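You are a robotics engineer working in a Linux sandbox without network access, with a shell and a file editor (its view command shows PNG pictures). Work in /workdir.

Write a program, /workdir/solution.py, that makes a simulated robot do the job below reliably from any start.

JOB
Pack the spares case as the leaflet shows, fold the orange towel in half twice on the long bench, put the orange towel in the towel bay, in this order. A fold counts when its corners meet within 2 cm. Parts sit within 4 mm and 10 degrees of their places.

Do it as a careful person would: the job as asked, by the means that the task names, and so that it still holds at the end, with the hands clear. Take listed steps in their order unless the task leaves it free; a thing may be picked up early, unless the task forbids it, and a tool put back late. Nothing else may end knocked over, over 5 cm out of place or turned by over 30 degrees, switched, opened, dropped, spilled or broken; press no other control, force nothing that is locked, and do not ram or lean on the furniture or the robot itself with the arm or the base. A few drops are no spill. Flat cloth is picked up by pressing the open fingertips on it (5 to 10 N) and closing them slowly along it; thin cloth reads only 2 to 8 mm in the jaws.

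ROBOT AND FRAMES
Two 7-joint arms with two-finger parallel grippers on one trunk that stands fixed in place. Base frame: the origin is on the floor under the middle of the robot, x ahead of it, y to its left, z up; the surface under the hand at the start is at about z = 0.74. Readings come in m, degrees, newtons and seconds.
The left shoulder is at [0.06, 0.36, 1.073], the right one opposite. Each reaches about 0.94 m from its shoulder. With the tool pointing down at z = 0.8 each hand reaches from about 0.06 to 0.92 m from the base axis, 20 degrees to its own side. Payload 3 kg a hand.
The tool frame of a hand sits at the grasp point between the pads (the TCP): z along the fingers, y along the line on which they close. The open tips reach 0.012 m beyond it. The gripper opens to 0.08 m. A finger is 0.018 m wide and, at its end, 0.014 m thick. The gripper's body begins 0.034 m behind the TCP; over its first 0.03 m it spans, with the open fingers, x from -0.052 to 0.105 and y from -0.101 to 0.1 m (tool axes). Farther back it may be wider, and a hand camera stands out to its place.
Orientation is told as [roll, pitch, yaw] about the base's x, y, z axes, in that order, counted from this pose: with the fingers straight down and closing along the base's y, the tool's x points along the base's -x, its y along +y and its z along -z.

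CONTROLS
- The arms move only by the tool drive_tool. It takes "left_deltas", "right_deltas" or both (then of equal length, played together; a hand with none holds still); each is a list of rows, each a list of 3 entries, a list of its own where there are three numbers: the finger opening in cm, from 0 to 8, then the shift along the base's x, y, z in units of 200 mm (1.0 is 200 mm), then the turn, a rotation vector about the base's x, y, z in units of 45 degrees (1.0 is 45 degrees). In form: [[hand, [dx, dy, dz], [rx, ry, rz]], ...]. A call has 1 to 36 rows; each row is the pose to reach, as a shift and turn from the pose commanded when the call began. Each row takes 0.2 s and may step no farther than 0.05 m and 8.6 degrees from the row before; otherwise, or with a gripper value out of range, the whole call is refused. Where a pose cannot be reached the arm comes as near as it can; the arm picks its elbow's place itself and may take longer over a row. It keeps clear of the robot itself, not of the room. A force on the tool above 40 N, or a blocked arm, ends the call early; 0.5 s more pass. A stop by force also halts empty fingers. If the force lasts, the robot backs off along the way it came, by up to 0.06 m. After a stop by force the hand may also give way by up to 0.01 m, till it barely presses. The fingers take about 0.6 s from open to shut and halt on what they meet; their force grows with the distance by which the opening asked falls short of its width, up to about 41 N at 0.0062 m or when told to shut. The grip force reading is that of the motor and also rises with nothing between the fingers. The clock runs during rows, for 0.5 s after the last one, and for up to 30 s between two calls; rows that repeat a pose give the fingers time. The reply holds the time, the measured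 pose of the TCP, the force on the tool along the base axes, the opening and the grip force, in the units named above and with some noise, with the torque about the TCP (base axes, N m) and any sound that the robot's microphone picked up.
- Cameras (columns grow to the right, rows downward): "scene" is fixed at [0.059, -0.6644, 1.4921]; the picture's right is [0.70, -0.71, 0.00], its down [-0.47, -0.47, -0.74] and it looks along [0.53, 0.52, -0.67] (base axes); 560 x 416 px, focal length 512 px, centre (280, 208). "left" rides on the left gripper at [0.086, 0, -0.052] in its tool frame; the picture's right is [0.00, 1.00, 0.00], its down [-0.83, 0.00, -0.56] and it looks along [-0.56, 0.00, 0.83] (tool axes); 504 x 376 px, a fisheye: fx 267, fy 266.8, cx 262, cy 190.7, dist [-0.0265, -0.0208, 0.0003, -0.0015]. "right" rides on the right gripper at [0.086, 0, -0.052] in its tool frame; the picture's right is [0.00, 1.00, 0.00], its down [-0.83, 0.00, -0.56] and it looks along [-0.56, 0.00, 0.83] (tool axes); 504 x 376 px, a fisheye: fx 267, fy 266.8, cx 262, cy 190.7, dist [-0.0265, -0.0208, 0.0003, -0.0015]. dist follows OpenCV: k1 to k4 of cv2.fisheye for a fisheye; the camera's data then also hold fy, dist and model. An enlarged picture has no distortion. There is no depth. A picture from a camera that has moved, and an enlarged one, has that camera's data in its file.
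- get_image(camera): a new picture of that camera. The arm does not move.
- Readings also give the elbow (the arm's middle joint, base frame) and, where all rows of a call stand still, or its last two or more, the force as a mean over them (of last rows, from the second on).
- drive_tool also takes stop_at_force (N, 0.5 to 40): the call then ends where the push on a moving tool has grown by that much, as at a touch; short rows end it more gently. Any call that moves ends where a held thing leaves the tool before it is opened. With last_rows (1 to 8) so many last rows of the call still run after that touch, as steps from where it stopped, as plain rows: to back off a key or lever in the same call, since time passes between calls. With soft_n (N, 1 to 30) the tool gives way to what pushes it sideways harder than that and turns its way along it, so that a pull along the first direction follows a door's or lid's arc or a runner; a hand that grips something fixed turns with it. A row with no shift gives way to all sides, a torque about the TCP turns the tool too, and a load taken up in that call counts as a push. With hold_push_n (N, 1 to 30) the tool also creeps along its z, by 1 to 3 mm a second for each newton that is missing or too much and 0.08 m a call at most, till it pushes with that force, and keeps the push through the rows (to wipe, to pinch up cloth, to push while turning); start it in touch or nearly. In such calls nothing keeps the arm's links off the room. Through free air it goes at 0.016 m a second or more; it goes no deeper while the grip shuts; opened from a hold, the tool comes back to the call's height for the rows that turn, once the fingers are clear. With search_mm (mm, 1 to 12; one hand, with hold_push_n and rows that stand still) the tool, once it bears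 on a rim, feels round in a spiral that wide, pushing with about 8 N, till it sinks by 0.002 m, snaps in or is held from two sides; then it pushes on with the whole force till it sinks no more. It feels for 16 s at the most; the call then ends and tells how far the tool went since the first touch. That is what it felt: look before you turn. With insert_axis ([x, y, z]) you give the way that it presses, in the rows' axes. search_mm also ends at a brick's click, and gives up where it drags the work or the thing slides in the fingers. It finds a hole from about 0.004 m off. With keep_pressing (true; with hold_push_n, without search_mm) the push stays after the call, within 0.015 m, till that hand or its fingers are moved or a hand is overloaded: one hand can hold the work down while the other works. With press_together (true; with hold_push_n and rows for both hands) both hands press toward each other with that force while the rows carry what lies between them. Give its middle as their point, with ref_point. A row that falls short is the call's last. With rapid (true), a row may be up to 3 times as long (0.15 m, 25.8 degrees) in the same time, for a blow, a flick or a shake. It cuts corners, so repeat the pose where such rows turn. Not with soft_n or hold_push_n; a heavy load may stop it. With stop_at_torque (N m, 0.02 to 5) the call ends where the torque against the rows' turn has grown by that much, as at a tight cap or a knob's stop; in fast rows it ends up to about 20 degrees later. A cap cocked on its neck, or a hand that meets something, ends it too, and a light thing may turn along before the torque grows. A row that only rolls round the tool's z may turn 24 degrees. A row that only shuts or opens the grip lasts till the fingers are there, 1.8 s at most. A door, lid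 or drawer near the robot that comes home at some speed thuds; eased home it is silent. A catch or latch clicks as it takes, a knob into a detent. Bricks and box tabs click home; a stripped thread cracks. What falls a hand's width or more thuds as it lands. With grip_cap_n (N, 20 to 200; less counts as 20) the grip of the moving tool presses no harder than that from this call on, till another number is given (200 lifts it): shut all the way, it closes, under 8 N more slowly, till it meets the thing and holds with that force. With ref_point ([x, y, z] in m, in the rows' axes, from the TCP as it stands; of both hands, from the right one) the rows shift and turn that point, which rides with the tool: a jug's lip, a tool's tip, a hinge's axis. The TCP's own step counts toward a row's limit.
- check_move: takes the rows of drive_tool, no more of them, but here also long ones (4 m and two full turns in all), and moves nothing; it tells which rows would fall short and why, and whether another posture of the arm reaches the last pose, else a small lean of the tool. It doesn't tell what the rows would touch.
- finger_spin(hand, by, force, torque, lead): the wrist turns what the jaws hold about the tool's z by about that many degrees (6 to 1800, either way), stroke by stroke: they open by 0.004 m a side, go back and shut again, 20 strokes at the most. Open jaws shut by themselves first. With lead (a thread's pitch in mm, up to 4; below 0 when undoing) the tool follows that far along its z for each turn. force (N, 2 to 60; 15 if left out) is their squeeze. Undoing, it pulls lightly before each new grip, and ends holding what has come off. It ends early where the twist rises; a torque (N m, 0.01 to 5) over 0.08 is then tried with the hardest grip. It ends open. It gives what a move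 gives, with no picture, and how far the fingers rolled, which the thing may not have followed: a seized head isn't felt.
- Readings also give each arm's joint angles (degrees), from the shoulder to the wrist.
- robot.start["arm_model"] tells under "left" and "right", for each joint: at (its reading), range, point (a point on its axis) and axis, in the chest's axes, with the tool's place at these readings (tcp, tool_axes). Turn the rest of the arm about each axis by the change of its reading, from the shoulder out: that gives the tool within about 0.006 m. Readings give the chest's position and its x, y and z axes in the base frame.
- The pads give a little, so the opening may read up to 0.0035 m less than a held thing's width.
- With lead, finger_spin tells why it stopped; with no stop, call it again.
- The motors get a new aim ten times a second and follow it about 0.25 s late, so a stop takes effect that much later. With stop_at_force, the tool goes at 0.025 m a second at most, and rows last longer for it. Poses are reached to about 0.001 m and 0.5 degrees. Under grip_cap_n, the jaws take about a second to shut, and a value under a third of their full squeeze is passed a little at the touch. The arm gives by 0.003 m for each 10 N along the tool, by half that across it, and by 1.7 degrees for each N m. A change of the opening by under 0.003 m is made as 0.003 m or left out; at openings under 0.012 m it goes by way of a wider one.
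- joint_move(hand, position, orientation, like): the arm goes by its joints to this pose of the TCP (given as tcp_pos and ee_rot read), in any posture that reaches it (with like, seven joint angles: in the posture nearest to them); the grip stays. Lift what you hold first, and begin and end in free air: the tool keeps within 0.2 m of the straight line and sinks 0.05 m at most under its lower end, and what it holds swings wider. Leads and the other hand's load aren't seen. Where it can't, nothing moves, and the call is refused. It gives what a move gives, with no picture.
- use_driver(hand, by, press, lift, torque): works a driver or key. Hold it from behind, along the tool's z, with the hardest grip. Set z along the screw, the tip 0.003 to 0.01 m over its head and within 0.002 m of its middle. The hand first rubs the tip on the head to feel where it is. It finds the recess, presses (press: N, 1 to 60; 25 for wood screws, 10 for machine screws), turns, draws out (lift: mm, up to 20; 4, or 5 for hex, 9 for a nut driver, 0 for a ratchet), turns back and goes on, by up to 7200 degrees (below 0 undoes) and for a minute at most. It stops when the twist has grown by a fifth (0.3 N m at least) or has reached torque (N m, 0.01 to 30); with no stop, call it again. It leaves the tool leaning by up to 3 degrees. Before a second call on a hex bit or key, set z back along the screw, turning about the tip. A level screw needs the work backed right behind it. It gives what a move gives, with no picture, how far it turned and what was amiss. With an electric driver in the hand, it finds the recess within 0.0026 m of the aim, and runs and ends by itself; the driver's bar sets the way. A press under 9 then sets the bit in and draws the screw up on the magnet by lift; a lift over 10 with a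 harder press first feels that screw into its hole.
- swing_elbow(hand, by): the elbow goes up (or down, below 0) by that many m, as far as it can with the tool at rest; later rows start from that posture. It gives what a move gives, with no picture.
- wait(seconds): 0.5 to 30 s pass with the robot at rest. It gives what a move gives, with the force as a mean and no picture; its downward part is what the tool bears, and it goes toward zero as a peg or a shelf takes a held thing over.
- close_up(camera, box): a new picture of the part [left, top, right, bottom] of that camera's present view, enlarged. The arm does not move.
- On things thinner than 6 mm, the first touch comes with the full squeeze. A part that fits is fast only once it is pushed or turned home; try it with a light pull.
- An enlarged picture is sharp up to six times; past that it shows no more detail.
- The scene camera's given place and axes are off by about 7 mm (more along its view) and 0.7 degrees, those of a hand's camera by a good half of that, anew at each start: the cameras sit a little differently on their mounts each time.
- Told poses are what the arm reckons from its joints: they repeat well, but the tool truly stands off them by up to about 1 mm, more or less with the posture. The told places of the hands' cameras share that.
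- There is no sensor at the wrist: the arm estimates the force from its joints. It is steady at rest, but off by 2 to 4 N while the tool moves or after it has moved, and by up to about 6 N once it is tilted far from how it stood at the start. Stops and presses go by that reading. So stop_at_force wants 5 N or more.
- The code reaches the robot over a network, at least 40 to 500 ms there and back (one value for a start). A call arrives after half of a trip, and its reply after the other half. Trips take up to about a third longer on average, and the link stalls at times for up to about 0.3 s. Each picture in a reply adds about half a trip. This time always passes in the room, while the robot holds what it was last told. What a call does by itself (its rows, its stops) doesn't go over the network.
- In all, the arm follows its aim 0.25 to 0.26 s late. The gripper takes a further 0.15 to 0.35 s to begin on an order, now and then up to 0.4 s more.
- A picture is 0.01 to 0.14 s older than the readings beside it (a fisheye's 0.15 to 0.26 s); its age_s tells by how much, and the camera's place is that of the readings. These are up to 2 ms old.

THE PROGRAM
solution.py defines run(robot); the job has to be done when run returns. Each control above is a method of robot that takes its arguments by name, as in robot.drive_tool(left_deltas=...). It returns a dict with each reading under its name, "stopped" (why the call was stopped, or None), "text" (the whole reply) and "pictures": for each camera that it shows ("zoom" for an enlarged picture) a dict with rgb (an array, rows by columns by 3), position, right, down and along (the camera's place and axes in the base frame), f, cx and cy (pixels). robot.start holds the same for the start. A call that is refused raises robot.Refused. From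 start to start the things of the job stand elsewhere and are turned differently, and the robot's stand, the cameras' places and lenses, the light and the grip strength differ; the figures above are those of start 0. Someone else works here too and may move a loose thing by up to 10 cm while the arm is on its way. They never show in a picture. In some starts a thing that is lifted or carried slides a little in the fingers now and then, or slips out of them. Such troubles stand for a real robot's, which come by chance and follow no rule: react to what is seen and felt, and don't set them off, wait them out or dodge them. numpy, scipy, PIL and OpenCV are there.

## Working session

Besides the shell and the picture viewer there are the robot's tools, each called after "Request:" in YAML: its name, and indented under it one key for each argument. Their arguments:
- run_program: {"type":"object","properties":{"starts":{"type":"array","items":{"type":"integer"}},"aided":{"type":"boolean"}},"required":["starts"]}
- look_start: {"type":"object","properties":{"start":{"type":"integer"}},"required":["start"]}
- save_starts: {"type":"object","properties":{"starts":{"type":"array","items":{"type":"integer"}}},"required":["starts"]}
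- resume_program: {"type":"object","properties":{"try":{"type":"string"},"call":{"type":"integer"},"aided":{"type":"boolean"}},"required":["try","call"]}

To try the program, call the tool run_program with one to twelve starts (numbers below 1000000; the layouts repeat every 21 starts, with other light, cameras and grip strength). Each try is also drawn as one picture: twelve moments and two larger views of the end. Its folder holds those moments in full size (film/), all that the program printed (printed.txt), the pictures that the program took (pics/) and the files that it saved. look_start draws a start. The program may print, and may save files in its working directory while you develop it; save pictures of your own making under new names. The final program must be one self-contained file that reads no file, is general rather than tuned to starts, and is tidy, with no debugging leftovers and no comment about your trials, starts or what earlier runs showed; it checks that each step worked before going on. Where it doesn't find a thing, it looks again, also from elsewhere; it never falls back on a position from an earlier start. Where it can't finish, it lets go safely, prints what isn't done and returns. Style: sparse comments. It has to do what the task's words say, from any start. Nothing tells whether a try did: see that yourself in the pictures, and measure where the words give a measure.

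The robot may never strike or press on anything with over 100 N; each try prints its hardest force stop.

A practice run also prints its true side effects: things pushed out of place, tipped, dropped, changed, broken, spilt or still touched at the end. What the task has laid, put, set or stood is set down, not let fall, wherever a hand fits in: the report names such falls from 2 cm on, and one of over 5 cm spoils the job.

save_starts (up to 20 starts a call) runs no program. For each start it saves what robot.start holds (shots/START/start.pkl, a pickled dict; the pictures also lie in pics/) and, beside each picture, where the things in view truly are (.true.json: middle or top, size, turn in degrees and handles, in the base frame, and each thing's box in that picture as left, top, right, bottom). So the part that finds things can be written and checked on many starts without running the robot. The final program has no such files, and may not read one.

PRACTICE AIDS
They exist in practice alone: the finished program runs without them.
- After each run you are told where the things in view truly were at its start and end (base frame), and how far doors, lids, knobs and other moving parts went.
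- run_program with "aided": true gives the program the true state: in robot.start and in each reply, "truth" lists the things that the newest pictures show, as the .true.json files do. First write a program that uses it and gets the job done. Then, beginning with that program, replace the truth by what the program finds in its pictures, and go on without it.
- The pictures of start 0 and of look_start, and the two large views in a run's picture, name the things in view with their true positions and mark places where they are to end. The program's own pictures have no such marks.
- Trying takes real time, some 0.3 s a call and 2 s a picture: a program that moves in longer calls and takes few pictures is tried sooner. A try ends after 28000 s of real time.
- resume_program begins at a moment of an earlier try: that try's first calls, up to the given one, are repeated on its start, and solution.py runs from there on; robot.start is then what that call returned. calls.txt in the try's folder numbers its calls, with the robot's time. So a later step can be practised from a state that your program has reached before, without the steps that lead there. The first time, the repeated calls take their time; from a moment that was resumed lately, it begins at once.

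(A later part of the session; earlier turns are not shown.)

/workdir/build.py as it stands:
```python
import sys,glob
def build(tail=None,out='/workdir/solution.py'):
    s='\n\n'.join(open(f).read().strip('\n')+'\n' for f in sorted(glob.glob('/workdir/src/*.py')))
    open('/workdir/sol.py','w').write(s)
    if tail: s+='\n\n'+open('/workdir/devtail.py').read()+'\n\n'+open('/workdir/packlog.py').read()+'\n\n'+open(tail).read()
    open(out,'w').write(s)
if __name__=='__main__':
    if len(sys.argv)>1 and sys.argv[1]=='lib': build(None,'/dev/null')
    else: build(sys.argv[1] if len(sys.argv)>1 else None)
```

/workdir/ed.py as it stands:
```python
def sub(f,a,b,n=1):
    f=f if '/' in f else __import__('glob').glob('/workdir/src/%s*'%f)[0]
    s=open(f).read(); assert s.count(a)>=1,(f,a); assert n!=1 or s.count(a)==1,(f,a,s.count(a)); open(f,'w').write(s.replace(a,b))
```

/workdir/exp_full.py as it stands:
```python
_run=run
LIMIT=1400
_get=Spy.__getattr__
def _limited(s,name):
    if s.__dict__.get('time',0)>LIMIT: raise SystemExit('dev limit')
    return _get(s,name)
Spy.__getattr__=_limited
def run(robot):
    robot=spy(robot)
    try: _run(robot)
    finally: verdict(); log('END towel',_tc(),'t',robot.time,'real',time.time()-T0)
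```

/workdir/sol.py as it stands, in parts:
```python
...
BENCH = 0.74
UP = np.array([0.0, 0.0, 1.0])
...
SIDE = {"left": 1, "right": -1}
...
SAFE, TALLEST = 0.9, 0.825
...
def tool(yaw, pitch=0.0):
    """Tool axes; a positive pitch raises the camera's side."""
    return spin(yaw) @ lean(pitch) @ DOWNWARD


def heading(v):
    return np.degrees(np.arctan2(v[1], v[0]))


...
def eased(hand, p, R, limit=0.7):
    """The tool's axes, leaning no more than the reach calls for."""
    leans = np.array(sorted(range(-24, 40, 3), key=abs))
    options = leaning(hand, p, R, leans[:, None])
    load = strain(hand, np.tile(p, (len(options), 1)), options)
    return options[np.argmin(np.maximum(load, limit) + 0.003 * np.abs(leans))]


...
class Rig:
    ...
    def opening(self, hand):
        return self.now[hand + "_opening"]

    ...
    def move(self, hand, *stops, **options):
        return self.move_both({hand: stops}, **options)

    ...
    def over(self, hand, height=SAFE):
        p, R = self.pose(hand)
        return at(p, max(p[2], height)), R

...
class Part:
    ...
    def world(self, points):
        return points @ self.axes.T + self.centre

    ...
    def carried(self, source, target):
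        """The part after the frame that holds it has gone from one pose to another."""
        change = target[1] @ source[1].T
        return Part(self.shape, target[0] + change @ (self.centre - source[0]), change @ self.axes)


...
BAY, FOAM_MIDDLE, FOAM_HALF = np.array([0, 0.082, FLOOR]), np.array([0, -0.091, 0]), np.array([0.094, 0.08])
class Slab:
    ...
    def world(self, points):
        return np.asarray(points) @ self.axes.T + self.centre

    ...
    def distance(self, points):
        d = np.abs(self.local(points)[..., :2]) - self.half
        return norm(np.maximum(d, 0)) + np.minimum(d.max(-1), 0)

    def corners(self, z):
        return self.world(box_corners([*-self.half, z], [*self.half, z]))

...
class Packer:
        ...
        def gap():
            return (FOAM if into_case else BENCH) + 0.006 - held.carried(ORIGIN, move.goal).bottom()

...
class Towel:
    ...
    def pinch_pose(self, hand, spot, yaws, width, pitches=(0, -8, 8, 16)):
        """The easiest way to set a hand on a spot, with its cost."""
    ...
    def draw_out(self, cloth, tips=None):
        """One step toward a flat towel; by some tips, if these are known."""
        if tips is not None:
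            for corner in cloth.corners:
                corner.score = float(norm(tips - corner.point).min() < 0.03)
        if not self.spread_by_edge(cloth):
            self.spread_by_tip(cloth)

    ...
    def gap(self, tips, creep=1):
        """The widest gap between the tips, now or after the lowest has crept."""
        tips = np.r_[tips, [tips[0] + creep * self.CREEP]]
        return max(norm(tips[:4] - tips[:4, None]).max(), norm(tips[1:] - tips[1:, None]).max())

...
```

Request:
resume_program:
  try: "072_start9"
  call: 153
  aided: true

```text
start 9: the program ran to its end; ended at 401 s after 19 calls; force stops 0; side effects: none; picture: runs/096_start9/film.png
truly, at the start (base frame, m): yellow spares case middle [0.558, -0.391, 0.755], turned 151.0 degrees; green grease pot middle [0.566, 0.243, 0.764], turned -78.0 degrees; orange seal pot middle [0.381, 0.262, 0.768], turned 109.0 degrees; blue line spool middle [0.468, 0.208, 0.758], turned 162.0 degrees; teal defog bottle middle [0.602, 0.368, 0.782], turned -58.0 degrees; marker beacon middle [0.501, 0.358, 0.779], turned -4.0 degrees; black valve stopper middle [0.367, 0.369, 0.763], turned -6.0 degrees; brass valve insert middle [0.429, 0.359, 0.76], turned 31.0 degrees; pink mouthpiece middle [0.636, 0.189, 0.751], turned -3.0 degrees; purple torch battery middle [0.614, 0.323, 0.78], turned -50.0 degrees; inflator nipple middle [0.319, 0.325, 0.748], turned 18.0 degrees; orange towel middle [0.592, 0.026, 0.762], its own corners [[0.563, -0.016, 0.743], [0.512, 0.073, 0.743], [0.547, 0.085, 0.785], [0.673, -0.084, 0.743]], 29% lying open; long bench top [0.699, -0.54, 0.74], turned -90.0 degrees; towel bay top [0.519, -0.463, 0.745], turned 151.0 degrees; spares board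 middle [0.498, 0.3, 0.748], turned -90.0 degrees
truly, at the end (base frame, m): yellow spares case middle [0.558, -0.391, 0.755], turned 151.0 degrees; green grease pot middle [0.566, 0.243, 0.764], turned -78.0 degrees; orange seal pot middle [0.381, 0.262, 0.768], turned 109.0 degrees; blue line spool middle [0.468, 0.208, 0.758], turned 162.0 degrees; teal defog bottle middle [0.602, 0.368, 0.782], turned -58.0 degrees; marker beacon middle [0.501, 0.358, 0.779], turned -4.0 degrees; black valve stopper middle [0.367, 0.369, 0.763], turned -6.0 degrees; brass valve insert middle [0.429, 0.359, 0.76], turned 31.0 degrees; pink mouthpiece middle [0.636, 0.189, 0.751], turned -3.0 degrees; purple torch battery middle [0.614, 0.323, 0.78], turned -50.0 degrees; inflator nipple middle [0.319, 0.325, 0.748], turned 18.0 degrees; orange towel middle [0.524, -0.453, 0.76], its own corners [[0.495, -0.365, 0.75], [0.51, -0.368, 0.748], [0.499, -0.379, 0.766], [0.497, -0.36, 0.759]], 26% lying open; long bench top [0.699, -0.54, 0.74], turned -90.0 degrees; towel bay top [0.519, -0.463, 0.745], turned 151.0 degrees
```

Request:
resume_program:
  try: "072_start9"
  call: 153
  aided: true

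```text
start 9: the program ran to its end; ended at 398 s after 18 calls; force stops 0; side effects: none; picture: runs/097_start9/film.png
truly, at the start (base frame, m): yellow spares case middle [0.558, -0.391, 0.755], turned 151.0 degrees; green grease pot middle [0.566, 0.243, 0.764], turned -78.0 degrees; orange seal pot middle [0.381, 0.262, 0.768], turned 109.0 degrees; blue line spool middle [0.468, 0.208, 0.758], turned 162.0 degrees; teal defog bottle middle [0.602, 0.368, 0.782], turned -58.0 degrees; marker beacon middle [0.501, 0.358, 0.779], turned -4.0 degrees; black valve stopper middle [0.367, 0.369, 0.763], turned -6.0 degrees; brass valve insert middle [0.429, 0.359, 0.76], turned 31.0 degrees; pink mouthpiece middle [0.636, 0.189, 0.751], turned -3.0 degrees; purple torch battery middle [0.614, 0.323, 0.78], turned -50.0 degrees; inflator nipple middle [0.319, 0.325, 0.748], turned 18.0 degrees; orange towel middle [0.592, 0.026, 0.762], its own corners [[0.563, -0.016, 0.743], [0.512, 0.073, 0.743], [0.547, 0.085, 0.785], [0.673, -0.084, 0.743]], 29% lying open; long bench top [0.699, -0.54, 0.74], turned -90.0 degrees; towel bay top [0.519, -0.463, 0.745], turned 151.0 degrees; spares board middle [0.498, 0.3, 0.748], turned -90.0 degrees
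truly, at the end (base frame, m): yellow spares case middle [0.558, -0.391, 0.755], turned 151.0 degrees; green grease pot middle [0.566, 0.243, 0.764], turned -78.0 degrees; orange seal pot middle [0.381, 0.262, 0.768], turned 109.0 degrees; blue line spool middle [0.468, 0.208, 0.758], turned 162.0 degrees; teal defog bottle middle [0.602, 0.368, 0.782], turned -58.0 degrees; marker beacon middle [0.501, 0.358, 0.779], turned -4.0 degrees; black valve stopper middle [0.367, 0.369, 0.763], turned -6.0 degrees; brass valve insert middle [0.429, 0.359, 0.76], turned 31.0 degrees; pink mouthpiece middle [0.636, 0.189, 0.751], turned -3.0 degrees; purple torch battery middle [0.614, 0.323, 0.78], turned -50.0 degrees; inflator nipple middle [0.319, 0.325, 0.748], turned 18.0 degrees; orange towel middle [0.512, -0.472, 0.766], its own corners [[0.429, -0.47, 0.75], [0.435, -0.481, 0.748], [0.44, -0.472, 0.766], [0.422, -0.469, 0.757]], 22% lying open; long bench top [0.699, -0.54, 0.74], turned -90.0 degrees; towel bay top [0.519, -0.463, 0.745], turned 151.0 degrees
```

Request:
resume_program:
  try: "072_start9"
  call: 153
  aided: true

```text
start 9: the program ran to its end; ended at 407 s after 19 calls; force stops 0; side effects: none; picture: runs/098_start9/film.png
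truly, at the start (base frame, m): yellow spares case middle [0.558, -0.391, 0.755], turned 151.0 degrees; green grease pot middle [0.566, 0.243, 0.764], turned -78.0 degrees; orange seal pot middle [0.381, 0.262, 0.768], turned 109.0 degrees; blue line spool middle [0.468, 0.208, 0.758], turned 162.0 degrees; teal defog bottle middle [0.602, 0.368, 0.782], turned -58.0 degrees; marker beacon middle [0.501, 0.358, 0.779], turned -4.0 degrees; black valve stopper middle [0.367, 0.369, 0.763], turned -6.0 degrees; brass valve insert middle [0.429, 0.359, 0.76], turned 31.0 degrees; pink mouthpiece middle [0.636, 0.189, 0.751], turned -3.0 degrees; purple torch battery middle [0.614, 0.323, 0.78], turned -50.0 degrees; inflator nipple middle [0.319, 0.325, 0.748], turned 18.0 degrees; orange towel middle [0.592, 0.026, 0.762], its own corners [[0.563, -0.016, 0.743], [0.512, 0.073, 0.743], [0.547, 0.085, 0.785], [0.673, -0.084, 0.743]], 29% lying open; long bench top [0.699, -0.54, 0.74], turned -90.0 degrees; towel bay top [0.519, -0.463, 0.745], turned 151.0 degrees; spares board middle [0.498, 0.3, 0.748], turned -90.0 degrees
truly, at the end (base frame, m): yellow spares case middle [0.558, -0.391, 0.755], turned 151.0 degrees; green grease pot middle [0.566, 0.243, 0.764], turned -78.0 degrees; orange seal pot middle [0.381, 0.262, 0.768], turned 109.0 degrees; blue line spool middle [0.468, 0.208, 0.758], turned 162.0 degrees; teal defog bottle middle [0.602, 0.368, 0.782], turned -58.0 degrees; marker beacon middle [0.501, 0.358, 0.779], turned -4.0 degrees; black valve stopper middle [0.367, 0.369, 0.763], turned -6.0 degrees; brass valve insert middle [0.429, 0.359, 0.76], turned 31.0 degrees; pink mouthpiece middle [0.636, 0.189, 0.751], turned -3.0 degrees;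 purple torch battery middle [0.614, 0.323, 0.78], turned -50.0 degrees; inflator nipple middle [0.319, 0.325, 0.748], turned 18.0 degrees; orange towel middle [0.519, -0.448, 0.759], its own corners [[0.49, -0.361, 0.753], [0.49, -0.369, 0.748], [0.491, -0.376, 0.766], [0.492, -0.359, 0.76]], 26% lying open; long bench top [0.699, -0.54, 0.74], turned -90.0 degrees; towel bay top [0.519, -0.463, 0.745], turned 151.0 degrees
```

```bash
cd /workdir; for r in 095 096 097 098; do grep -v "unwind\|start" runs/${r}*/log.txt | cut -c1-200; done
```

```text
[10]   lift True [('r', [0.516, 0.069], 0.0162)]
[11]    held 15.9 0 0
[13]  down [[6, 7], [10, 4], [-5, -3]] z [8, 12, 18, 25] gap 17.0 centre [8, 4] A-c [36, 60] cz [30] t 384.9
[18] {'du': -13, 'dv': 15} [[6, 7], [11, 4], [-6, -2]] z [8, 13, 20, 27] gap 17.3 centre [12, 4] A-c [61, 58] cz [19] t 398.9
[10]   lift True [('r', [0.546, 0.069], 0.0154)]
[11]    held 15.100000000000001 0 0
[13]  down [[-5, 15], [1, 15], [-14, 3]] z [8, 9, 19, 26] gap 19.2 centre [6, 1] A-c [49, 51] cz [31] t 386.3
[18] {'du': -13, 'dv': -15} [[-5, 15], [1, 15], [-15, 4]] z [8, 10, 19, 26] gap 19.1 centre [11, 0] A-c [68, 53] cz [20] t 400.4
[10]   lift True [('r', [0.541, 0.092], 0.0167)]
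[11]    held 17.0 0 0
[13]  down [[11, -5], [17, -4], [0, -10]] z [8, 11, 18, 26] gap 18.2 centre [2, 9] A-c [59, 42] cz [30] t 383.6
[17] {'axis': 1, 'du': 10, 'dv': -10} [[11, -7], [17, -4], [0, -10]] z [8, 10, 17, 26] gap 18.2 centre [1, 11] A-c [63, 45] cz [26] t 397.4
[10]   lift True [('r', [0.501, 0.069], 0.017)]
[11]    held 16.7 0 0
[13]  down [[7, 5], [7, 6], [-6, -4]] z [8, 12, 18, 25] gap 16.3 centre [10, 5] A-c [31, 63] cz [29] t 386.4
[18] {'du': -13, 'dv': 30} [[7, 4], [10, 3], [-6, -4]] z [8, 13, 20, 26] gap 17.0 centre [13, 6] A-c [55, 64] cz [19] t 405.7
```

```bash
cd /workdir && python3 - <<'E'
import glob,cv2,numpy as np
ims=[cv2.resize(cv2.imread(sorted(glob.glob('runs/%s_start9/s0*.jpg'%r))[-1]),(360,360)) for r in ('094','095','098','097')]
cv2.imwrite('tmp/o.png',np.hstack(ims))
E
```

```text
(no output)
```

View /workdir/tmp/o.png

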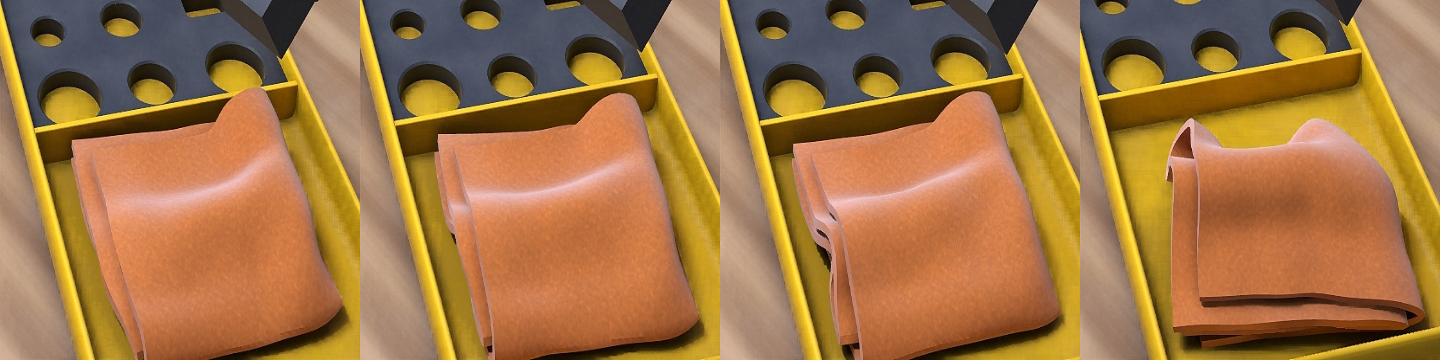

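```bash
cd /workdir && python3 - <<'E'
from ed import sub
sub('70','''    # How the lowest tip creeps away from the open side while the folded towel is carried.
    CREEP = np.array([0, -0.008])''','''    # How the lowest tip creeps while the folded towel is carried.
    CREEP = np.array([0.004, -0.002])''')
sub('70','''goal + inset + self.LAG / 2 * open_end''','''goal + inset + (self.LAG + self.CREEP[0]) / 2 * open_end''')
sub('70','''        """Hang the folded towel from near its spine and trail it into the bay; whether the jaws got hold of it."""
        rig, case, back, plans = self.rig, self.site.case, self.ways[0], []
        middle, bay = corners.mean(0), case.world(BAY)
        trail = np.array([[0.1, 0, 0.16], [0.095, 0, 0.118], [0.07, 0, 0.088], [0.04, 0, 0.068], [0.01, 0, 0.053],
                          [-0.01, 0, 0.045]])
        for hand, side, pitch in itertools.product(SIDE, (90, -90), range(-32, 33, 8)):
            grabs = [self.pinch_pose(hand, middle - off * back, [heading(back) + side], 0.08, [pitch]) for off in (0.023, 0.01)]
            pose, cost = grabs[int(grabs[0][1] > 1.1)]
''','''        """Hang the folded towel from near its spine and trail it into the bay; whether the jaws got hold of it.

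        Both fingers must press on all four layers, away from the stiff folded edges, or the lowest slips out.
        """
        rig, case, (back, open_side), plans = self.rig, self.site.case, self.ways, []
        spine, bay = corners[np.argsort(corners @ back)[:2]].mean(0), case.world(BAY)
        spots = spine + np.array([[0.057, 0.021], [0.068, 0.008]]) @ self.ways
        aside = 0.016 * open_side @ np.cross(UP, back)
        trail = np.array([[x, aside, z] for x, z in
                          ((0.1, 0.16), (0.095, 0.118), (0.07, 0.088), (0.04, 0.068), (0.01, 0.053), (-0.01, 0.045))])
        for hand, side, pitch in itertools.product(SIDE, (90, -90), range(-32, 33, 8)):
            grabs = [self.pinch_pose(hand, spot, [heading(back) + side], 0.08, [pitch]) for spot in spots]
            pose, cost = grabs[int(grabs[0][1] > 1.1)]
''')
sub('70','''self.gap(tips, 0) > tolerance:
                return False
''','''self.gap(tips, 0) > tolerance:
                self.draw_out(cloth, tips @ self.ways + BENCH * UP)
                return False
''')
sub('70','''        if rig.move(hand, rig.over(hand), *[(p, eased(hand, p, tool(yaw))) for p in stops], rest=2) and rig.opening(hand) > 0.0015:
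            rig.move(hand, *[(p, eased(hand, p, tool(yaw))) for p in stops[-3:]], stop_at_force=10)
''','''        stops = [(p, eased(hand, p, tool(yaw))) for p in stops]
        p, R = rig.over(hand, BENCH + 0.33 if self.site.case.distance(rig.pose(hand)[0]) < 0 else SAFE)
        if rig.move(hand, (p, eased(hand, p, R)), *stops, rest=2) and rig.opening(hand) > 0.0015:
            rig.move(hand, *stops[-3:], stop_at_force=10)
''')
E
sed -i 's/LIMIT=1400/LIMIT=1500/' exp_full.py; python3 build.py exp_full.py; python3 -c "
import sol"; python3 tmp/names.py sol.py
```

```text
undefined set()
unused [] set() set()
long [1345, 1381, 1430, 1486, 1771, 1817, 1843, 2496, 2514, 2604]
```

Request:
run_program:
  starts: [3,9,13,19]
  aided: true

```text
start 3: the program crashed; ended at 1503 s after 640 calls; force stops 0; side effects: spares grease is still touched; picture: runs/099_start3/film.png
truly, at the start (base frame, m): yellow spares case middle [0.531, -0.296, 0.755], turned -146.0 degrees; green grease pot middle [0.382, 0.378, 0.761], turned -71.0 degrees; orange seal pot middle [0.437, 0.354, 0.768], turned -172.0 degrees; blue line spool middle [0.354, 0.274, 0.758], turned -50.0 degrees; teal defog bottle middle [0.451, 0.223, 0.782], turned 98.0 degrees; marker beacon middle [0.622, 0.22, 0.779], turned 87.0 degrees; black valve stopper middle [0.531, 0.256, 0.763], turned -31.0 degrees; brass valve insert middle [0.513, 0.186, 0.751], turned 1.0 degrees; pink mouthpiece middle [0.665, 0.401, 0.751], turned 7.0 degrees; purple torch battery middle [0.483, 0.296, 0.78], turned -64.0 degrees; inflator nipple middle [0.568, 0.365, 0.769], turned -99.0 degrees; orange towel middle [0.613, 0.007, 0.762], its own corners [[0.587, -0.037, 0.743], [0.532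, 0.05, 0.743], [0.571, 0.065, 0.783], [0.663, -0.104, 0.76]], 28% lying open; long bench top [0.699, -0.54, 0.74], turned -90.0 degrees; towel bay top [0.577, -0.365, 0.745], turned -146.0 degrees; spares board middle [0.52, 0.286, 0.748], turned -90.0 degrees; spares leaflet middle [0.947, -0.01, 0.873], turned -86.0 degrees
truly, at the end (base frame, m): yellow spares case middle [0.516, -0.313, 0.755], turned -147.0 degrees; green grease pot middle [0.544, -0.244, 0.8], turned 170.0 degrees; orange seal pot middle [0.544, -0.246, 0.766], turned 176.0 degrees; blue line spool middle [0.443, -0.311, 0.758], turned -87.0 degrees; teal defog bottle middle [0.457, -0.234, 0.779], turned 101.0 degrees; marker beacon middle [0.41, -0.264, 0.776], turned 118.0 degrees; black valve stopper middle [0.458, -0.178, 0.76], turned -14.0 degrees; brass valve insert middle [0.416, -0.204, 0.757], turned 68.0 degrees; pink mouthpiece middle [0.512, -0.198, 0.764], turned 33.0 degrees; purple torch battery middle [0.495, -0.154, 0.777], turned -61.0 degrees; inflator nipple middle [0.38, -0.228, 0.766], turned -97.0 degrees; orange towel middle [0.614, 0.007, 0.762], its own corners [[0.587, -0.037, 0.743], [0.532, 0.05, 0.743], [0.571, 0.065, 0.783], [0.663, -0.104, 0.76]], 28% lying open; long bench top [0.699, -0.54, 0.74], turned -90.0 degrees; towel bay top [0.561, -0.382, 0.745], turned -147.0 degrees
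Passing over a part for now: there is no room to take the seal pot.
Passing over a part for now: there is no room to take the seal pot.
dev limit

start 9: the program crashed; ended at 1513 s after 590 calls; force stops 0; side effects: spares towel is still touched; picture: runs/099_start9/film.png
truly, at the start (base frame, m): yellow spares case middle [0.558, -0.391, 0.755], turned 151.0 degrees; green grease pot middle [0.566, 0.243, 0.764], turned -78.0 degrees; orange seal pot middle [0.381, 0.262, 0.768], turned 109.0 degrees; blue line spool middle [0.468, 0.208, 0.758], turned 162.0 degrees; teal defog bottle middle [0.602, 0.368, 0.782], turned -58.0 degrees; marker beacon middle [0.501, 0.358, 0.779], turned -4.0 degrees; black valve stopper middle [0.367, 0.369, 0.763], turned -6.0 degrees; brass valve insert middle [0.429, 0.359, 0.76], turned 31.0 degrees; pink mouthpiece middle [0.636, 0.189, 0.751], turned -3.0 degrees; purple torch battery middle [0.614, 0.323, 0.78], turned -50.0 degrees; inflator nipple middle [0.319, 0.325, 0.748], turned 18.0 degrees; orange towel middle [0.592, 0.026, 0.762], its own corners [[0.563, -0.016, 0.743], [0.512, 0.073, 0.743], [0.547, 0.085, 0.785], [0.673, -0.084, 0.743]], 29% lying open; long bench top [0.699, -0.54, 0.74], turned -90.0 degrees; towel bay top [0.519, -0.463, 0.745], turned 151.0 degrees; spares board middle [0.498, 0.3, 0.748], turned -90.0 degrees
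truly, at the end (base frame, m): yellow spares case middle [0.571, -0.384, 0.755], turned 151.0 degrees; green grease pot middle [0.645, -0.378, 0.761], turned 164.0 degrees; orange seal pot middle [0.591, -0.349, 0.765], turned 111.0 degrees; blue line spool middle [0.539, -0.319, 0.758], turned 156.0 degrees; teal defog bottle middle [0.613, -0.296, 0.779], turned -57.0 degrees; marker beacon middle [0.564, -0.269, 0.776], turned 12.0 degrees; black valve stopper middle [0.663, -0.268, 0.76], turned -147.0 degrees; brass valve insert middle [0.62, -0.244, 0.757], turned -103.0 degrees; pink mouthpiece middle [0.668, -0.327, 0.764], turned -29.0 degrees; purple torch battery middle [0.701, -0.289, 0.777], turned -48.0 degrees; inflator nipple middle [0.582, -0.224, 0.766], turned 124.0 degrees; orange towel middle [0.458, -0.007, 0.76], its own corners [[0.552, -0.062, 0.76], [0.369, -0.013, 0.789], [0.426, -0.026, 0.758], [0.425, -0.039, 0.759]], 26% lying open; long bench top [0.699, -0.54, 0.74], turned -90.0 degrees; towel bay top [0.531, -0.456, 0.745], turned 151.0 degrees; spares board middle [0.498, 0.3, 0.748], turned -90.0 degrees
dev limit

start 13: the program crashed; ended at 1508 s after 601 calls; force stops 0; side effects: spares towel is still touched; picture: runs/099_start13/film.png
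truly, at the start (base frame, m): yellow spares case middle [0.511, -0.398, 0.755], turned 143.0 degrees; green grease pot middle [0.572, 0.196, 0.764], turned -87.0 degrees; orange seal pot middle [0.43, 0.3, 0.768], turned -32.0 degrees; blue line spool middle [0.444, 0.156, 0.761], turned 84.0 degrees; teal defog bottle middle [0.602, 0.27, 0.782], turned 5.0 degrees; marker beacon middle [0.655, 0.2, 0.779], turned -154.0 degrees; black valve stopper middle [0.325, 0.226, 0.754], turned -54.0 degrees; brass valve insert middle [0.604, 0.312, 0.76], turned 95.0 degrees; pink mouthpiece middle [0.508, 0.233, 0.767], turned -105.0 degrees; purple torch battery middle [0.558, 0.301, 0.78], turned -153.0 degrees; inflator nipple middle [0.599, 0.127, 0.748], turned 6.0 degrees; orange towel middle [0.614, -0.006, 0.759], its own corners [[0.583, -0.061, 0.743], [0.521, 0.021, 0.743], [0.568, 0.049, 0.787], [0.744, -0.091, 0.743]], 38% lying open; long bench top [0.699, -0.59, 0.74], turned -90.0 degrees; towel bay top [0.462, -0.464, 0.745], turned 143.0 degrees; spares board middle [0.506, 0.231, 0.748], turned -87.0 degrees; spares leaflet middle [0.896, -0.014, 0.873], turned -97.0 degrees
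truly, at the end (base frame, m): yellow spares case middle [0.511, -0.398, 0.755], turned 143.0 degrees; green grease pot middle [0.585, -0.402, 0.761], turned -95.0 degrees; orange seal pot middle [0.536, -0.365, 0.765], turned -40.0 degrees; blue line spool middle [0.488, -0.328, 0.758], turned 76.0 degrees; teal defog bottle middle [0.565, -0.315, 0.779], turned 13.0 degrees; marker beacon middle [0.519, -0.283, 0.776], turned -131.0 degrees; black valve stopper middle [0.62, -0.296, 0.76], turned -10.0 degrees; brass valve insert middle [0.578, -0.265, 0.757], turned 117.0 degrees; pink mouthpiece middle [0.617, -0.354, 0.764], turned -37.0 degrees; purple torch battery middle [0.653, -0.322, 0.777], turned -160.0 degrees; inflator nipple middle [0.544, -0.24, 0.766], turned 88.0 degrees; orange towel middle [0.52, -0.065, 0.748], its own corners [[0.687, -0.162, 0.743], [0.522, 0.007, 0.743], [0.389, 0.0, 0.76], [0.588, 0.06, 0.746]], 59% lying open; long bench top [0.699, -0.59, 0.74], turned -90.0 degrees; towel bay top [0.462, -0.464, 0.745], turned 143.0 degrees; spares board middle [0.506, 0.231, 0.748], turned -87.0 degrees
dev limit

start 19: the program crashed; ended at 1503 s after 606 calls; force stops 0; side effects: spares towel is still touched; picture: runs/099_start19/film.png
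truly, at the start (base frame, m): yellow spares case middle [0.569, -0.381, 0.755], turned -84.0 degrees; green grease pot middle [0.626, 0.183, 0.764], turned 1.0 degrees; orange seal pot middle [0.412, 0.126, 0.768], turned -88.0 degrees; blue line spool middle [0.464, 0.123, 0.761], turned 169.0 degrees; teal defog bottle middle [0.412, 0.211, 0.782], turned 92.0 degrees; marker beacon middle [0.682, 0.142, 0.779], turned -90.0 degrees; black valve stopper middle [0.527, 0.106, 0.763], turned 92.0 degrees; brass valve insert middle [0.625, 0.287, 0.751], turned -4.0 degrees; pink mouthpiece middle [0.496, 0.216, 0.767], turned 155.0 degrees; purple torch battery middle [0.473, 0.279, 0.772], turned 154.0 degrees; inflator nipple middle [0.751, 0.204, 0.748], turned 90.0 degrees; orange towel middle [0.646, -0.076, 0.757], its own corners [[0.631, -0.136, 0.743], [0.545, -0.081, 0.755], [0.602, 0.029, 0.743], [0.783, -0.143, 0.764]], 41% lying open; long bench top [0.749, -0.64, 0.74], turned -90.0 degrees; towel bay top [0.651, -0.372, 0.745], turned -84.0 degrees; spares board middle [0.56, 0.18, 0.748], turned -90.0 degrees
truly, at the end (base frame, m): yellow spares case middle [0.569, -0.381, 0.755], turned -84.0 degrees; green grease pot middle [0.521, -0.323, 0.761], turned 7.0 degrees; orange seal pot middle [0.529, -0.385, 0.765], turned -83.0 degrees; blue line spool middle [0.533, -0.444, 0.758], turned 175.0 degrees; teal defog bottle middle [0.472, -0.397, 0.779], turned 98.0 degrees; marker beacon middle [0.477, -0.453, 0.776], turned -84.0 degrees; black valve stopper middle [0.421, -0.37, 0.76], turned 98.0 degrees; brass valve insert middle [0.426, -0.421, 0.757], turned 17.0 degrees; pink mouthpiece middle [0.465, -0.334, 0.764], turned 96.0 degrees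; purple torch battery middle [0.417, -0.328, 0.777], turned 159.0 degrees; inflator nipple middle [0.43, -0.464, 0.766], turned -80.0 degrees; orange towel middle [0.549, -0.073, 0.744], its own corners [[0.418, 0.065, 0.743], [0.663, 0.064, 0.743], [0.669, -0.198, 0.743], [0.418, -0.212, 0.743]], 92% lying open; long bench top [0.749, -0.64, 0.74], turned -90.0 degrees; towel bay top [0.651, -0.373, 0.745], turned -84.0 degrees; spares board middle [0.56, 0.18, 0.748], turned -90.0 degrees; spares leaflet middle [1.003, -0.177, 0.873], turned -86.0 degrees
Starting on the towel again: the towel does not come to lie flat.
dev limit
```

```bash
cd /workdir; for s in 3 9; do echo "=== $s"; grep -v ' confirm \| find \| held \| case sup\|unwind\|picked\|placed\|PLAN t\|PACKED' runs/099_start$s/log.txt | cut -c1-175; done
```

```text
=== 3
[39] TROUBLE in place : the part has slipped out
[41] SEARCH line spool
[103] SEARCH seal pot
[109] PLAN none seal pot c[ 0.5565 -0.2315  0.7673] tilt 112.3 sc 1.09 con 0.90 m 0.91 odds -0.15 sup 0.94 | err [-0.5 -0.5  0.3] ttilt 111
[109] TROUBLE in pack : there is no room to take the seal pot
[118]   lower left 22.8 [-1.3, 0.7, -1.7] stopped in row 4 (right hand): the force on the tool changed by as muc
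[122]   lower left 32.8 [-0.3, 0.7, -2.8] stopped in row 4 (right hand): the force on the tool changed by as muc
[123]   FEEL left 29.2 [-0.2  3.7 29.2] [0.8, 3.1, 1.9] None ['the right tool went since the first touch: [-0.0009, 0.0027, -0.0028]']
[125]   lower left 19.9 [0.9, 1.2, 1.0] stopped in row 4 (right hand): the force on the tool changed by as muc
[129]   lower left 30.6 [0.5, 2.1, -1.2] stopped in row 4 (right hand): the force on the tool changed by as muc
[130]   FEEL left 23.8 [-0.9 -3.5 23.8] [0.8, 4.2, 3.1] None ['the right tool went since the first touch: [-0.0016, -0.0039, -0.0066]']
[132]   lower left 9.5 [0.6, 2.3, -0.5] stopped in row 5 (right hand): the force on the tool changed by as muc
[134] TROUBLE in place : the case may have moved
[137]   lower left 25.3 [0.9, 0.6, -1.0] stopped in row 29 (right hand): the force on the tool changed by as mu
[145] SEARCH grease pot
[161]   lower left 23.2 [1.6, -0.8, -0.7] stopped in row 4 (right hand): the force on the tool changed by as muc
[165]   lower left 33.4 [0.5, 0.8, -1.6] stopped in row 4 (right hand): the force on the tool changed by as muc
[166]   FEEL left 33.4 [ 3.  -2.9 33.4] [0.2, 2.1, 5.6] None ['the right tool went since the first touch: [0.003, -0.0035, 0.0001]']
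[168]   lower left 22.4 [-0.7, 1.4, 0.4] stopped in row 4 (right hand): the force on the tool changed by as muc
[172]   lower left 32.7 [-0.9, 0.4, -1.8] stopped in row 4 (right hand): the force on the tool changed by as muc
[173]   FEEL left 31.2 [ 4.7  0.8 31.2] [0.8, 1.0, 2.8] None ['the right tool went since the first touch: [0.0042, 0.0005, -0.0014]']
[175]   lower left 21.7 [0.8, -0.2, -0.5] stopped in row 4 (right hand): the force on the tool changed by as muc
[179]   lower left 33.9 [-0.4, 1.9, -2.4] stopped in row 4 (right hand): the force on the tool changed by as muc
[180]   FEEL left 28.0 [ 5.7  5.  28. ] [-0.8, 2.1, 2.3] None ['the right tool went since the first touch: [0.005, 0.0053, -0.0038]']
[180] TROUBLE in place : the part does not go down
[184]   lower left 5.9 [-0.7, 0.6, 0.3] stopped in row 4 (right hand): the force on the tool changed by as muc
[192] SEARCH grease pot
[206] TROUBLE in place : the part has slipped out
[208] SEARCH grease pot
[258]   lower left 23.1 [0.8, 0.9, -1.4] stopped in row 4 (right hand): the force on the tool changed by as muc
[262]   lower left 33.7 [-0.4, 0.3, -0.1] stopped in row 4 (right hand): the force on the tool changed by as muc
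[263]   FEEL left 33.0 [-2.  -0.2 33. ] [1.6, 0.9, 5.9] None ['the right tool went since the first touch: [-0.0029, -0.0001, -0.0004]']
[265]   lower left 20.1 [-0.1, 1.2, -1.1] stopped in row 5 (right hand): the force on the tool changed by as muc
[269]   lower left 35.1 [0.5, -0.1, 0.4] stopped in row 4 (right hand): the force on the tool changed by as muc
[270]   FEEL left 32.9 [ 3.   4.1 32.9] [0.4, 2.1, 3.6] None ['the right tool went since the first touch: [0.0025, 0.0041, -0.0017]']
[272]   lower left 23.6 [-1.9, 1.1, -1.7] stopped in row 4 (right hand): the force on the tool changed by as muc
[276]   lower left 33.8 [0.5, 0.4, -1.8] stopped in row 4 (right hand): the force on the tool changed by as muc
[277]   FEEL left 31.7 [ 0.5  1.9 31.7] [1.0, 4.9, 3.7] None ['the right tool went since the first touch: [0.0002, 0.0011, -0.0019]']
[277] TROUBLE in place : the part does not go down
[281]   lower left 4.8 [0.7, -0.4, -1.0] stopped in row 5 (right hand): the force on the tool changed by as muc
[289] SEARCH grease pot
[305]   lower left 23.4 [-1.0, 0.5, -0.4] stopped in row 4 (right hand): the force on the tool changed by as muc
[309]   lower left 33.8 [0.2, 0.8, -0.7] stopped in row 4 (right hand): the force on the tool changed by as muc
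[310]   FEEL left 34.4 [-2.8  0.  34.4] [0.2, 0.4, 4.2] None ['the right tool went since the first touch: [-0.003, 0.0, 0.0008]']
[312]   lower left 23.9 [1.0, 1.0, 1.4] stopped in row 4 (right hand): the force on the tool changed by as muc
[316]   lower left 33.8 [-1.5, 0.4, 0.2] stopped in row 4 (right hand): the force on the tool changed by as muc
[317]   FEEL left 34.1 [ 1.4 -4.7 34.1] [-1.4, 3.0, 4.1] None ['the right tool went since the first touch: [0.0013, -0.004, 0.0006]']
[319]   lower left 23.9 [0.4, -0.3, 0.8] stopped in row 5 (right hand): the force on the tool changed by as muc
[323]   lower left 33.6 [0.3, 1.2, -1.2] stopped in row 4 (right hand): the force on the tool changed by as muc
[324]   FEEL left 33.9 [-0.2 -4.4 33.9] [0.2, 3.1, 3.8] None ['the right tool went since the first touch: [-0.0004, -0.004, 0.0005]']
[324] TROUBLE in place : the part does not go down
[335] SEARCH grease pot
[352] SEARCH grease pot
[368]   lower left 23.0 [-0.1, 1.8, -0.3] stopped in row 4 (right hand): the force on the tool changed by as muc
[372]   lower left 34.3 [0.5, 0.4, 0.6] stopped in row 4 (right hand): the force on the tool changed by as muc
[373]   FEEL left 34.1 [-1.   2.  34.1] [-0.4, 0.9, 5.0] None ['the right tool went since the first touch: [-0.0013, 0.002, 0.0004]']
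[375]   lower left 23.9 [0.3, -0.2, 0.0] stopped in row 4 (right hand): the force on the tool changed by as muc
[379]   lower left 33.5 [0.3, 1.1, -1.3] stopped in row 4 (right hand): the force on the tool changed by as muc
[380]   FEEL left 33.6 [-2.4 -2.9 33.6] [0.1, -0.8, 5.8] None ['the right tool went since the first touch: [-0.0026, -0.003, 0.0005]']
[382]   lower left 23.4 [0.2, 1.5, -0.7] stopped in row 4 (right hand): the force on the tool changed by as muc
[386]   lower left 33.4 [-0.7, -0.3, -2.6] stopped in row 4 (right hand): the force on the tool changed by as muc
[387]   FEEL left 33.9 [-2.7 -2.4 33.9] [0.1, 1.6, 4.3] None ['the right tool went since the first touch: [-0.0036, -0.0028, 0.0008]']
[387] TROUBLE in place : the part does not go down
[399] SEARCH grease pot
[413]   lower left 23.2 [-0.1, 0.5, 0.3] stopped in row 4 (right hand): the force on the tool changed by as muc
[417]   lower left 33.9 [-0.3, 0.7, 0.7] stopped in row 4 (right hand): the force on the tool changed by as muc
[418]   FEEL left 34.1 [-2.2  1.6 34.1] [1.2, 1.7, 3.9] None ['the right tool went since the first touch: [-0.0024, 0.0009, 0.0004]']
[420]   lower left 22.0 [-0.9, 1.9, -1.8] stopped in row 5 (right hand): the force on the tool changed by as muc
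[424]   lower left 32.6 [-0.9, 0.4, -1.5] stopped in row 4 (right hand): the force on the tool changed by as muc
[425]   FEEL left 32.4 [-3.3 -2.4 32.4] [1.9, 2.5, 5.1] None ['the right tool went since the first touch: [-0.0031, -0.0032, 0.0004]']
[427]   lower left 21.0 [-0.3, 1.9, 0.4] stopped in row 4 (right hand): the force on the tool changed by as muc
[429] TROUBLE in place : the part has slid too far in the fingers
[433]   lower left 5.5 [-0.3, -0.3, -1.0] stopped in row 5 (right hand): the force on the tool changed by as muc
[435] SEARCH grease pot
[449]   lower left 22.1 [0.3, 0.5, -2.1] stopped in row 4 (right hand): the force on the tool changed by as muc
[453]   lower left 32.7 [-0.1, 2.0, -1.5] stopped in row 4 (right hand): the force on the tool changed by as muc
[454]   FEEL left 32.9 [-2.6 -2.3 32.9] [1.1, 0.4, 4.0] None ['the right tool went since the first touch: [-0.0025, -0.0022, 0.0005]']
[456]   lower left 21.3 [0.0, 0.8, 0.1] stopped in row 4 (right hand): the force on the tool changed by as muc
[460]   lower left 32.5 [-0.8, -0.8, -0.3] stopped in row 4 (right hand): the force on the tool changed by as muc
[461]   FEEL left 33.0 [-1.2 -3.6 33. ] [2.6, 2.5, 4.0] None ['the right tool went since the first touch: [-0.0024, -0.0036, 0.0008]']
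[463]   lower left 21.0 [0.3, -0.5, -1.1] stopped in row 4 (right hand): the force on the tool changed by as muc
[465] TROUBLE in place : the part has slid too far in the fingers
[469]   lower left 4.0 [0.1, -0.4, 0.4] stopped in row 5 (right hand): the force on the tool changed by as muc
[471] FAILED grease pot t=1153
[482]   lower left 3.1 [0.4, -1.4, 1.2] stopped in row 4 (left hand): the force on the tool changed by as much
[510]   lower left 1.9 [0.8, 0.9, -0.3] stopped in row 3 (right hand): the force on the tool changed by as muc
[542]   lower left 4.2 [-1.8, 1.8, -0.8] stopped in row 5 (right hand): the force on the tool changed by as muc
[582]   lower left 2.7 [2.2, 0.5, 0.7] stopped in row 4 (left hand): the force on the tool changed by as much
[612] INSPECT
[618] INSPECTED ['seal pot', 'grease pot'] t=1439
[618] END linesp 0.5/0 sealpo 60.0/110 greapo 240.2/0 moutmo 2.1/0 markbe 1.8/0 defobo 1.5/0 valvin 1.0/0 valvst 0.2/0 inflni 0.7/0 torcba 1.0/0
[618] PLAN none seal pot c[ 0.5426 -0.248   0.7669] tilt 111.4 sup 0.00 | err [-1.4 -2.   0.9] ttilt 110
[618] SEARCH seal pot
[624] PLAN none seal pot c[ 0.5434 -0.2467  0.7673] tilt 110.3 sc 1.05 con 0.85 m 0.92 odds -0.15 sup 0.89 | err [-0.6 -0.7  1.3] ttilt 110
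[624] TROUBLE in pack : there is no room to take the seal pot
[635]   lower left 21.9 [0.0, 0.3, -1.1] stopped in row 4 (right hand): the force on the tool changed by as muc
[639]   lower left 32.6 [0.8, 1.0, -1.5] stopped in row 4 (right hand): the force on the tool changed by as muc
[640]   FEEL left 31.7 [-0.8  2.1 31.7] [0.9, 0.5, 1.3] None ['the right tool went since the first touch: [-0.0007, 0.0017, -0.0004]']
[640] END linesp 0.5/0 sealpo 60.0/110 greapo 39.0/12 moutmo 2.1/0 markbe 1.8/0 defobo 1.5/0 valvin 1.0/0 valvst 0.2/0 inflni 0.7/0 torcba 1.0/0
[640] END towel TRUE d [ 42 101 103 103 192 202] z [ 3  3 43 20] t 1502.8 real 1743.1826012134552
=== 9
[57]   lower left 0.3 [-0.9, 0.8, 2.1] stopped in row 6 (right hand): the force on the tool changed by as muc
[90]   lower left 1.7 [-0.2, -0.5, 0.4] stopped in row 3 (left hand): the force on the tool changed by as much
[102]   lower left 3.7 [-1.4, 1.7, 0.6] stopped in row 4 (left hand): the force on the tool changed by as much
[116]   lower left 12.3 [-0.1, -1.4, -0.6] stopped in row 4 (right hand): the force on the tool changed by as muc
[117]   FEEL left 12.2 [-0.6 -0.1 12.2] [0.1, -2.6, 6.6] None ['the right tool went since the first touch: [-0.0009, -0.0005, 0.0]']
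[120] TROUBLE in place : the case may have moved
[132] SEARCH mouthpiece
[151]   lower left 5.4 [0.1, 1.0, -1.1] stopped in row 5 (right hand): the force on the tool changed by as muc
[181]   lower left 3.3 [-1.8, -1.1, -0.5] stopped in row 4 (left hand): the force on the tool changed by as much
[224]   SHORT go [('right', 'row 15: the arm would meet the other arm; short by 0.013 m and 2.0 degrees')]
[224] TROUBLE in pick : a move was cut short (out of reach)
[225]   SHORT move [('right', 'row 1: the arm would meet the other arm; short by 0.012 m and 0.0 degrees')]
[225] SEARCH inflator nipple
[226]   SHORT park [('right', 'row 1: the arm would meet the other arm; short by 0.03 m and 0.0 degrees')]
[227]   SHORT move [('right', 'row 1: the arm would meet the other arm; short by 0.03 m and 0.0 degrees')]
[236]   SHORT go [('right', 'row 22: the arm would meet the other arm; short by 0.006 m and 1.0 degrees')]
[236] TROUBLE in pick : a move was cut short (out of reach)
[237]   SHORT move [('right', 'row 1: the arm would meet the other arm; short by 0.011 m and 0.0 degrees')]
[237] SEARCH inflator nipple
[238]   SHORT park [('right', 'row 1: the arm would meet the other arm; short by 0.041 m and 0.0 degrees')]
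[239]   SHORT move [('right', 'row 1: the arm would meet the other arm; short by 0.041 m and 0.0 degrees')]
[249]   SHORT go [('right', 'row 21: the arm would meet the other arm; short by 0.007 m and 0.0 degrees')]
[249] TROUBLE in pick : a move was cut short (out of reach)
[250] SEARCH inflator nipple
[280]   lower left 3.3 [0.7, 0.0, -1.5] stopped in row 4 (right hand): the force on the tool changed by as muc
[306]   lower left 2.5 [-1.3, -0.3, 1.7] stopped in row 4 (left hand): the force on the tool changed by as much
[322] INSPECT
[328] INSPECTED [] t=750
[328] END linesp 0.6/0 sealpo 0.9/0 greapo 0.2/0 moutmo 0.9/0 markbe 0.2/0 defobo 0.6/0 valvin 1.2/0 valvst 1.3/0 inflni 0.6/0 torcba 1.2/0
[328] HOME (array([ 0.54 , -0.004,  0.74 ]), np.float64(90.00366546819731))
[334] LOOK 1 t=771 [0.597 0.021] sides [123 156 142 254] stray 34 TRUE d [ 37 102 103 129 211 225] z [ 3  3 45  3]
[334]   spread_by_edge False
[339]   lift True [('l', [0.662, -0.047], 0.0078)]
[339]   lay to [ 0.537 -0.01 ] 90 sense -1 span 0.00
[342]   spread_by_tip None
[349] LOOK 1 t=819 [ 0.486 -0.029] sides [297 106 275 176] stray 26 TRUE d [ 67 142 162 206 257 322] z [16  6  3 23]
[349]   spread_by_edge False
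[354]   lift True [('l', [0.596, -0.067], 0.0046)]
[354]   lay to [ 0.537 -0.01 ] 90 sense -1 span 0.00
[357]   spread_by_tip None
[364] LOOK 1 t=868 [ 0.502 -0.007] sides [266 256 215 212] stray 42 TRUE d [174 182 265 266 266 349] z [3 3 3 3]
[370]   lift True [('l', [0.536, 0.096], 0.0041), ('r', [0.541, -0.106], 0.0041)]
[370]   lay to [ 0.536 -0.01 ] 90 sense 1 span 0.24
[375]   spread_by_edge True
[382] LOOK 1 t=914 [ 0.569 -0.016] sides [221 152 213 293] stray 57 TRUE d [ 59 211 227 265 267 284] z [19  3  3  3]
[388]   lift True [('l', [0.643, 0.102], 0.0065), ('r', [0.472, -0.022], 0.0043)]
[388]   lay to [ 0.544 -0.01 ] 90 sense -1 span 0.21
[392]   spread_by_edge True
[399] LOOK 1 t=963 [ 0.554 -0.017] sides [254 283 281 234] stray 16 TRUE d [249 255 274 275 370 374] z [15  3  3  3]
[405]   lift True [('l', [0.645, 0.103], 0.0041), ('r', [0.649, -0.129], 0.0051)]
[405]   lay to [ 0.536 -0.01 ] 90 sense 1 span 0.24
[409]   spread_by_edge True
[416] LOOK 1 t=1013 [0.521 0.001] sides [276 278 275 268] stray 11 TRUE d [269 275 277 278 384 393] z [3 3 3 3]
[416]   plan cost 0.87 way 178 end 90
[416]   FLAT sil-true [[1, 1], [2, 0]]
[421]   lift True [('l', [0.636, 0.1], 0.0043), ('r', [0.64, -0.109], 0.0043)]
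[431] LOOK 2 t=1051 [0.456 0.013] sides [139 297 126 283] stray 13 TRUE d [ 17  22 257 272 278 293] z [ 3  3  7 18]
[431]   STRIP est [[17, -5], [15, -60]] gap 60.9 TRUE [[15, -8], [21, 7]] A moved [[0, -1], [0, -11]] err [[1, -5], [3, -3], [-4, -63], [2, 5]]
[439]   lift True [('l', [0.419, 0.139], 0.0043), ('r', [0.423, -0.115], 0.0038)]
[439]   lay to [ 0.544 -0.01 ] 90 sense -1 span 0.26
[443]   spread_by_edge True
[443] FOLD FAILED t=1091
[450] LOOK 1 t=1103 [ 0.546 -0.003] sides [275 279 278 271] stray 5 TRUE d [269 273 275 278 387 388] z [6 4 3 6]
[450]   plan cost 0.83 way 178 end 88
[450]   FLAT sil-true [[1, 0], [1, 2]]
[454]   lift True [('l', [0.662, 0.102], 0.0043), ('r', [0.657, -0.115], 0.0046)]
[465] LOOK 2 t=1140 [0.479 0.003] sides [291 135 279 135] stray 18 TRUE d [ 19  26 257 274 276 293] z [15 10  3  6]
[465]   STRIP est [[17, -12], [15, 0]] gap 20.6 TRUE [[17, -19], [19, 5]] A moved [[0, -1], [-3, -8]] err [[0, -11], [1, -3], [0, -2], [3, 3]]
[472]   lift True [('l', [0.433, 0.133], 0.0043), ('r', [0.437, -0.116], 0.0067)]
[472]   lay to [ 0.544 -0.01 ] 90 sense -1 span 0.25
[476]   spread_by_edge True
[476] FOLD FAILED t=1187
[483] LOOK 1 t=1199 [ 0.507 -0.015] sides [287 226 248 182] stray 102 TRUE d [ 26 192 195 223 269 288] z [ 3  3 15  3]
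[489]   lift True [('l', [0.464, 0.106], 0.0043), ('r', [0.446, -0.118], 0.0076)]
[489]   lay to [ 0.544 -0.01 ] 90 sense -1 span 0.22
[493]   spread_by_edge True
[500] LOOK 1 t=1245 [ 0.501 -0.007] sides [241 290 175 238] stray 73 TRUE d [ 39 262 266 269 277 290] z [3 3 9 3]
[506]   lift True [('l', [0.606, 0.018], 0.0043), ('r', [0.507, -0.129], 0.0086)]
[506]   lay to [ 0.536 -0.01 ] 90 sense 1 span 0.24
[511]   spread_by_edge True
[518] LOOK 1 t=1297 [ 0.578 -0.01 ] sides [222 181 285 226] stray 52 TRUE d [ 23 174 194 262 268 287] z [3 4 4 3]
[524]   lift True [('l', [0.473, 0.025], 0.0041), ('r', [0.56, -0.088], 0.0043)]
[524]   lay to [ 0.544 -0.01 ] 90 sense -1 span 0.14
[528]   spread_by_edge True
[535] LOOK 1 t=1348 [ 0.554 -0.041] sides [292 270 222 273] stray 34 TRUE d [171 214 233 267 276 378] z [3 3 3 3]
[541]   lift True [('l', [0.647, 0.065], 0.0041), ('r', [0.643, -0.165], 0.0041)]
[541]   lay to [ 0.536 -0.01 ] 90 sense 1 span 0.24
[546]   spread_by_edge True
[553] LOOK 1 t=1397 [ 0.539 -0.008] sides [278 278 277 274] stray 3 TRUE d [273 275 276 280 389 392] z [3 3 3 3]
[553]   plan cost 0.87 way 180 end 91
[553]   FLAT sil-true [[1, 1], [2, 1]]
[558]   lift True [('l', [0.656, 0.098], 0.0043), ('r', [0.659, -0.115], 0.0051)]
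[568] LOOK 2 t=1434 [ 0.471 -0.002] sides [296 138 280 135] stray 19 TRUE d [ 21  26 258 277 280 298] z [3 3 6 8]
[568]   STRIP est [[15, -8], [23, 5]] gap 17.0 TRUE [[18, -10], [22, 14]] A moved [[-1, -6], [-1, -8]] err [[2, -3], [-1, -2], [3, -3], [3, 6]]
[572]   lift True [('l', [0.467, -0.121], 0.0092)]
[582] LOOK 4 t=1471 [0.471 0.077] sides [140 135 140 144] stray 11 TRUE d [ 8 13 17 21 24 24] z [ 3 25 16  9]
[582]   STACK est [[15, -16], [15, -17], [16, -22]] gap 27.3 27.3 TRUE [[18, -10], [2, 8], [6, -16]] gap 24.3 A'-aim [3, -7] A moved [6, 2]
[582]   spread_by_edge False
[587]   lift True [('l', [0.436, 0.121], 0.0076)]
[587]   lay to [ 0.537 -0.01 ] 90 sense -1 span 0.00
[590] END linesp 0.6/0 sealpo 0.9/0 greapo 0.2/0 moutmo 0.9/0 markbe 0.2/0 defobo 0.6/0 valvin 1.2/0 valvst 1.3/0 inflni 0.6/0 torcba 1.2/0
[590] END towel TRUE d [ 13  58  62 129 131 189] z [20 49 18 19] t 1513.2 real 2063.188371658325
```

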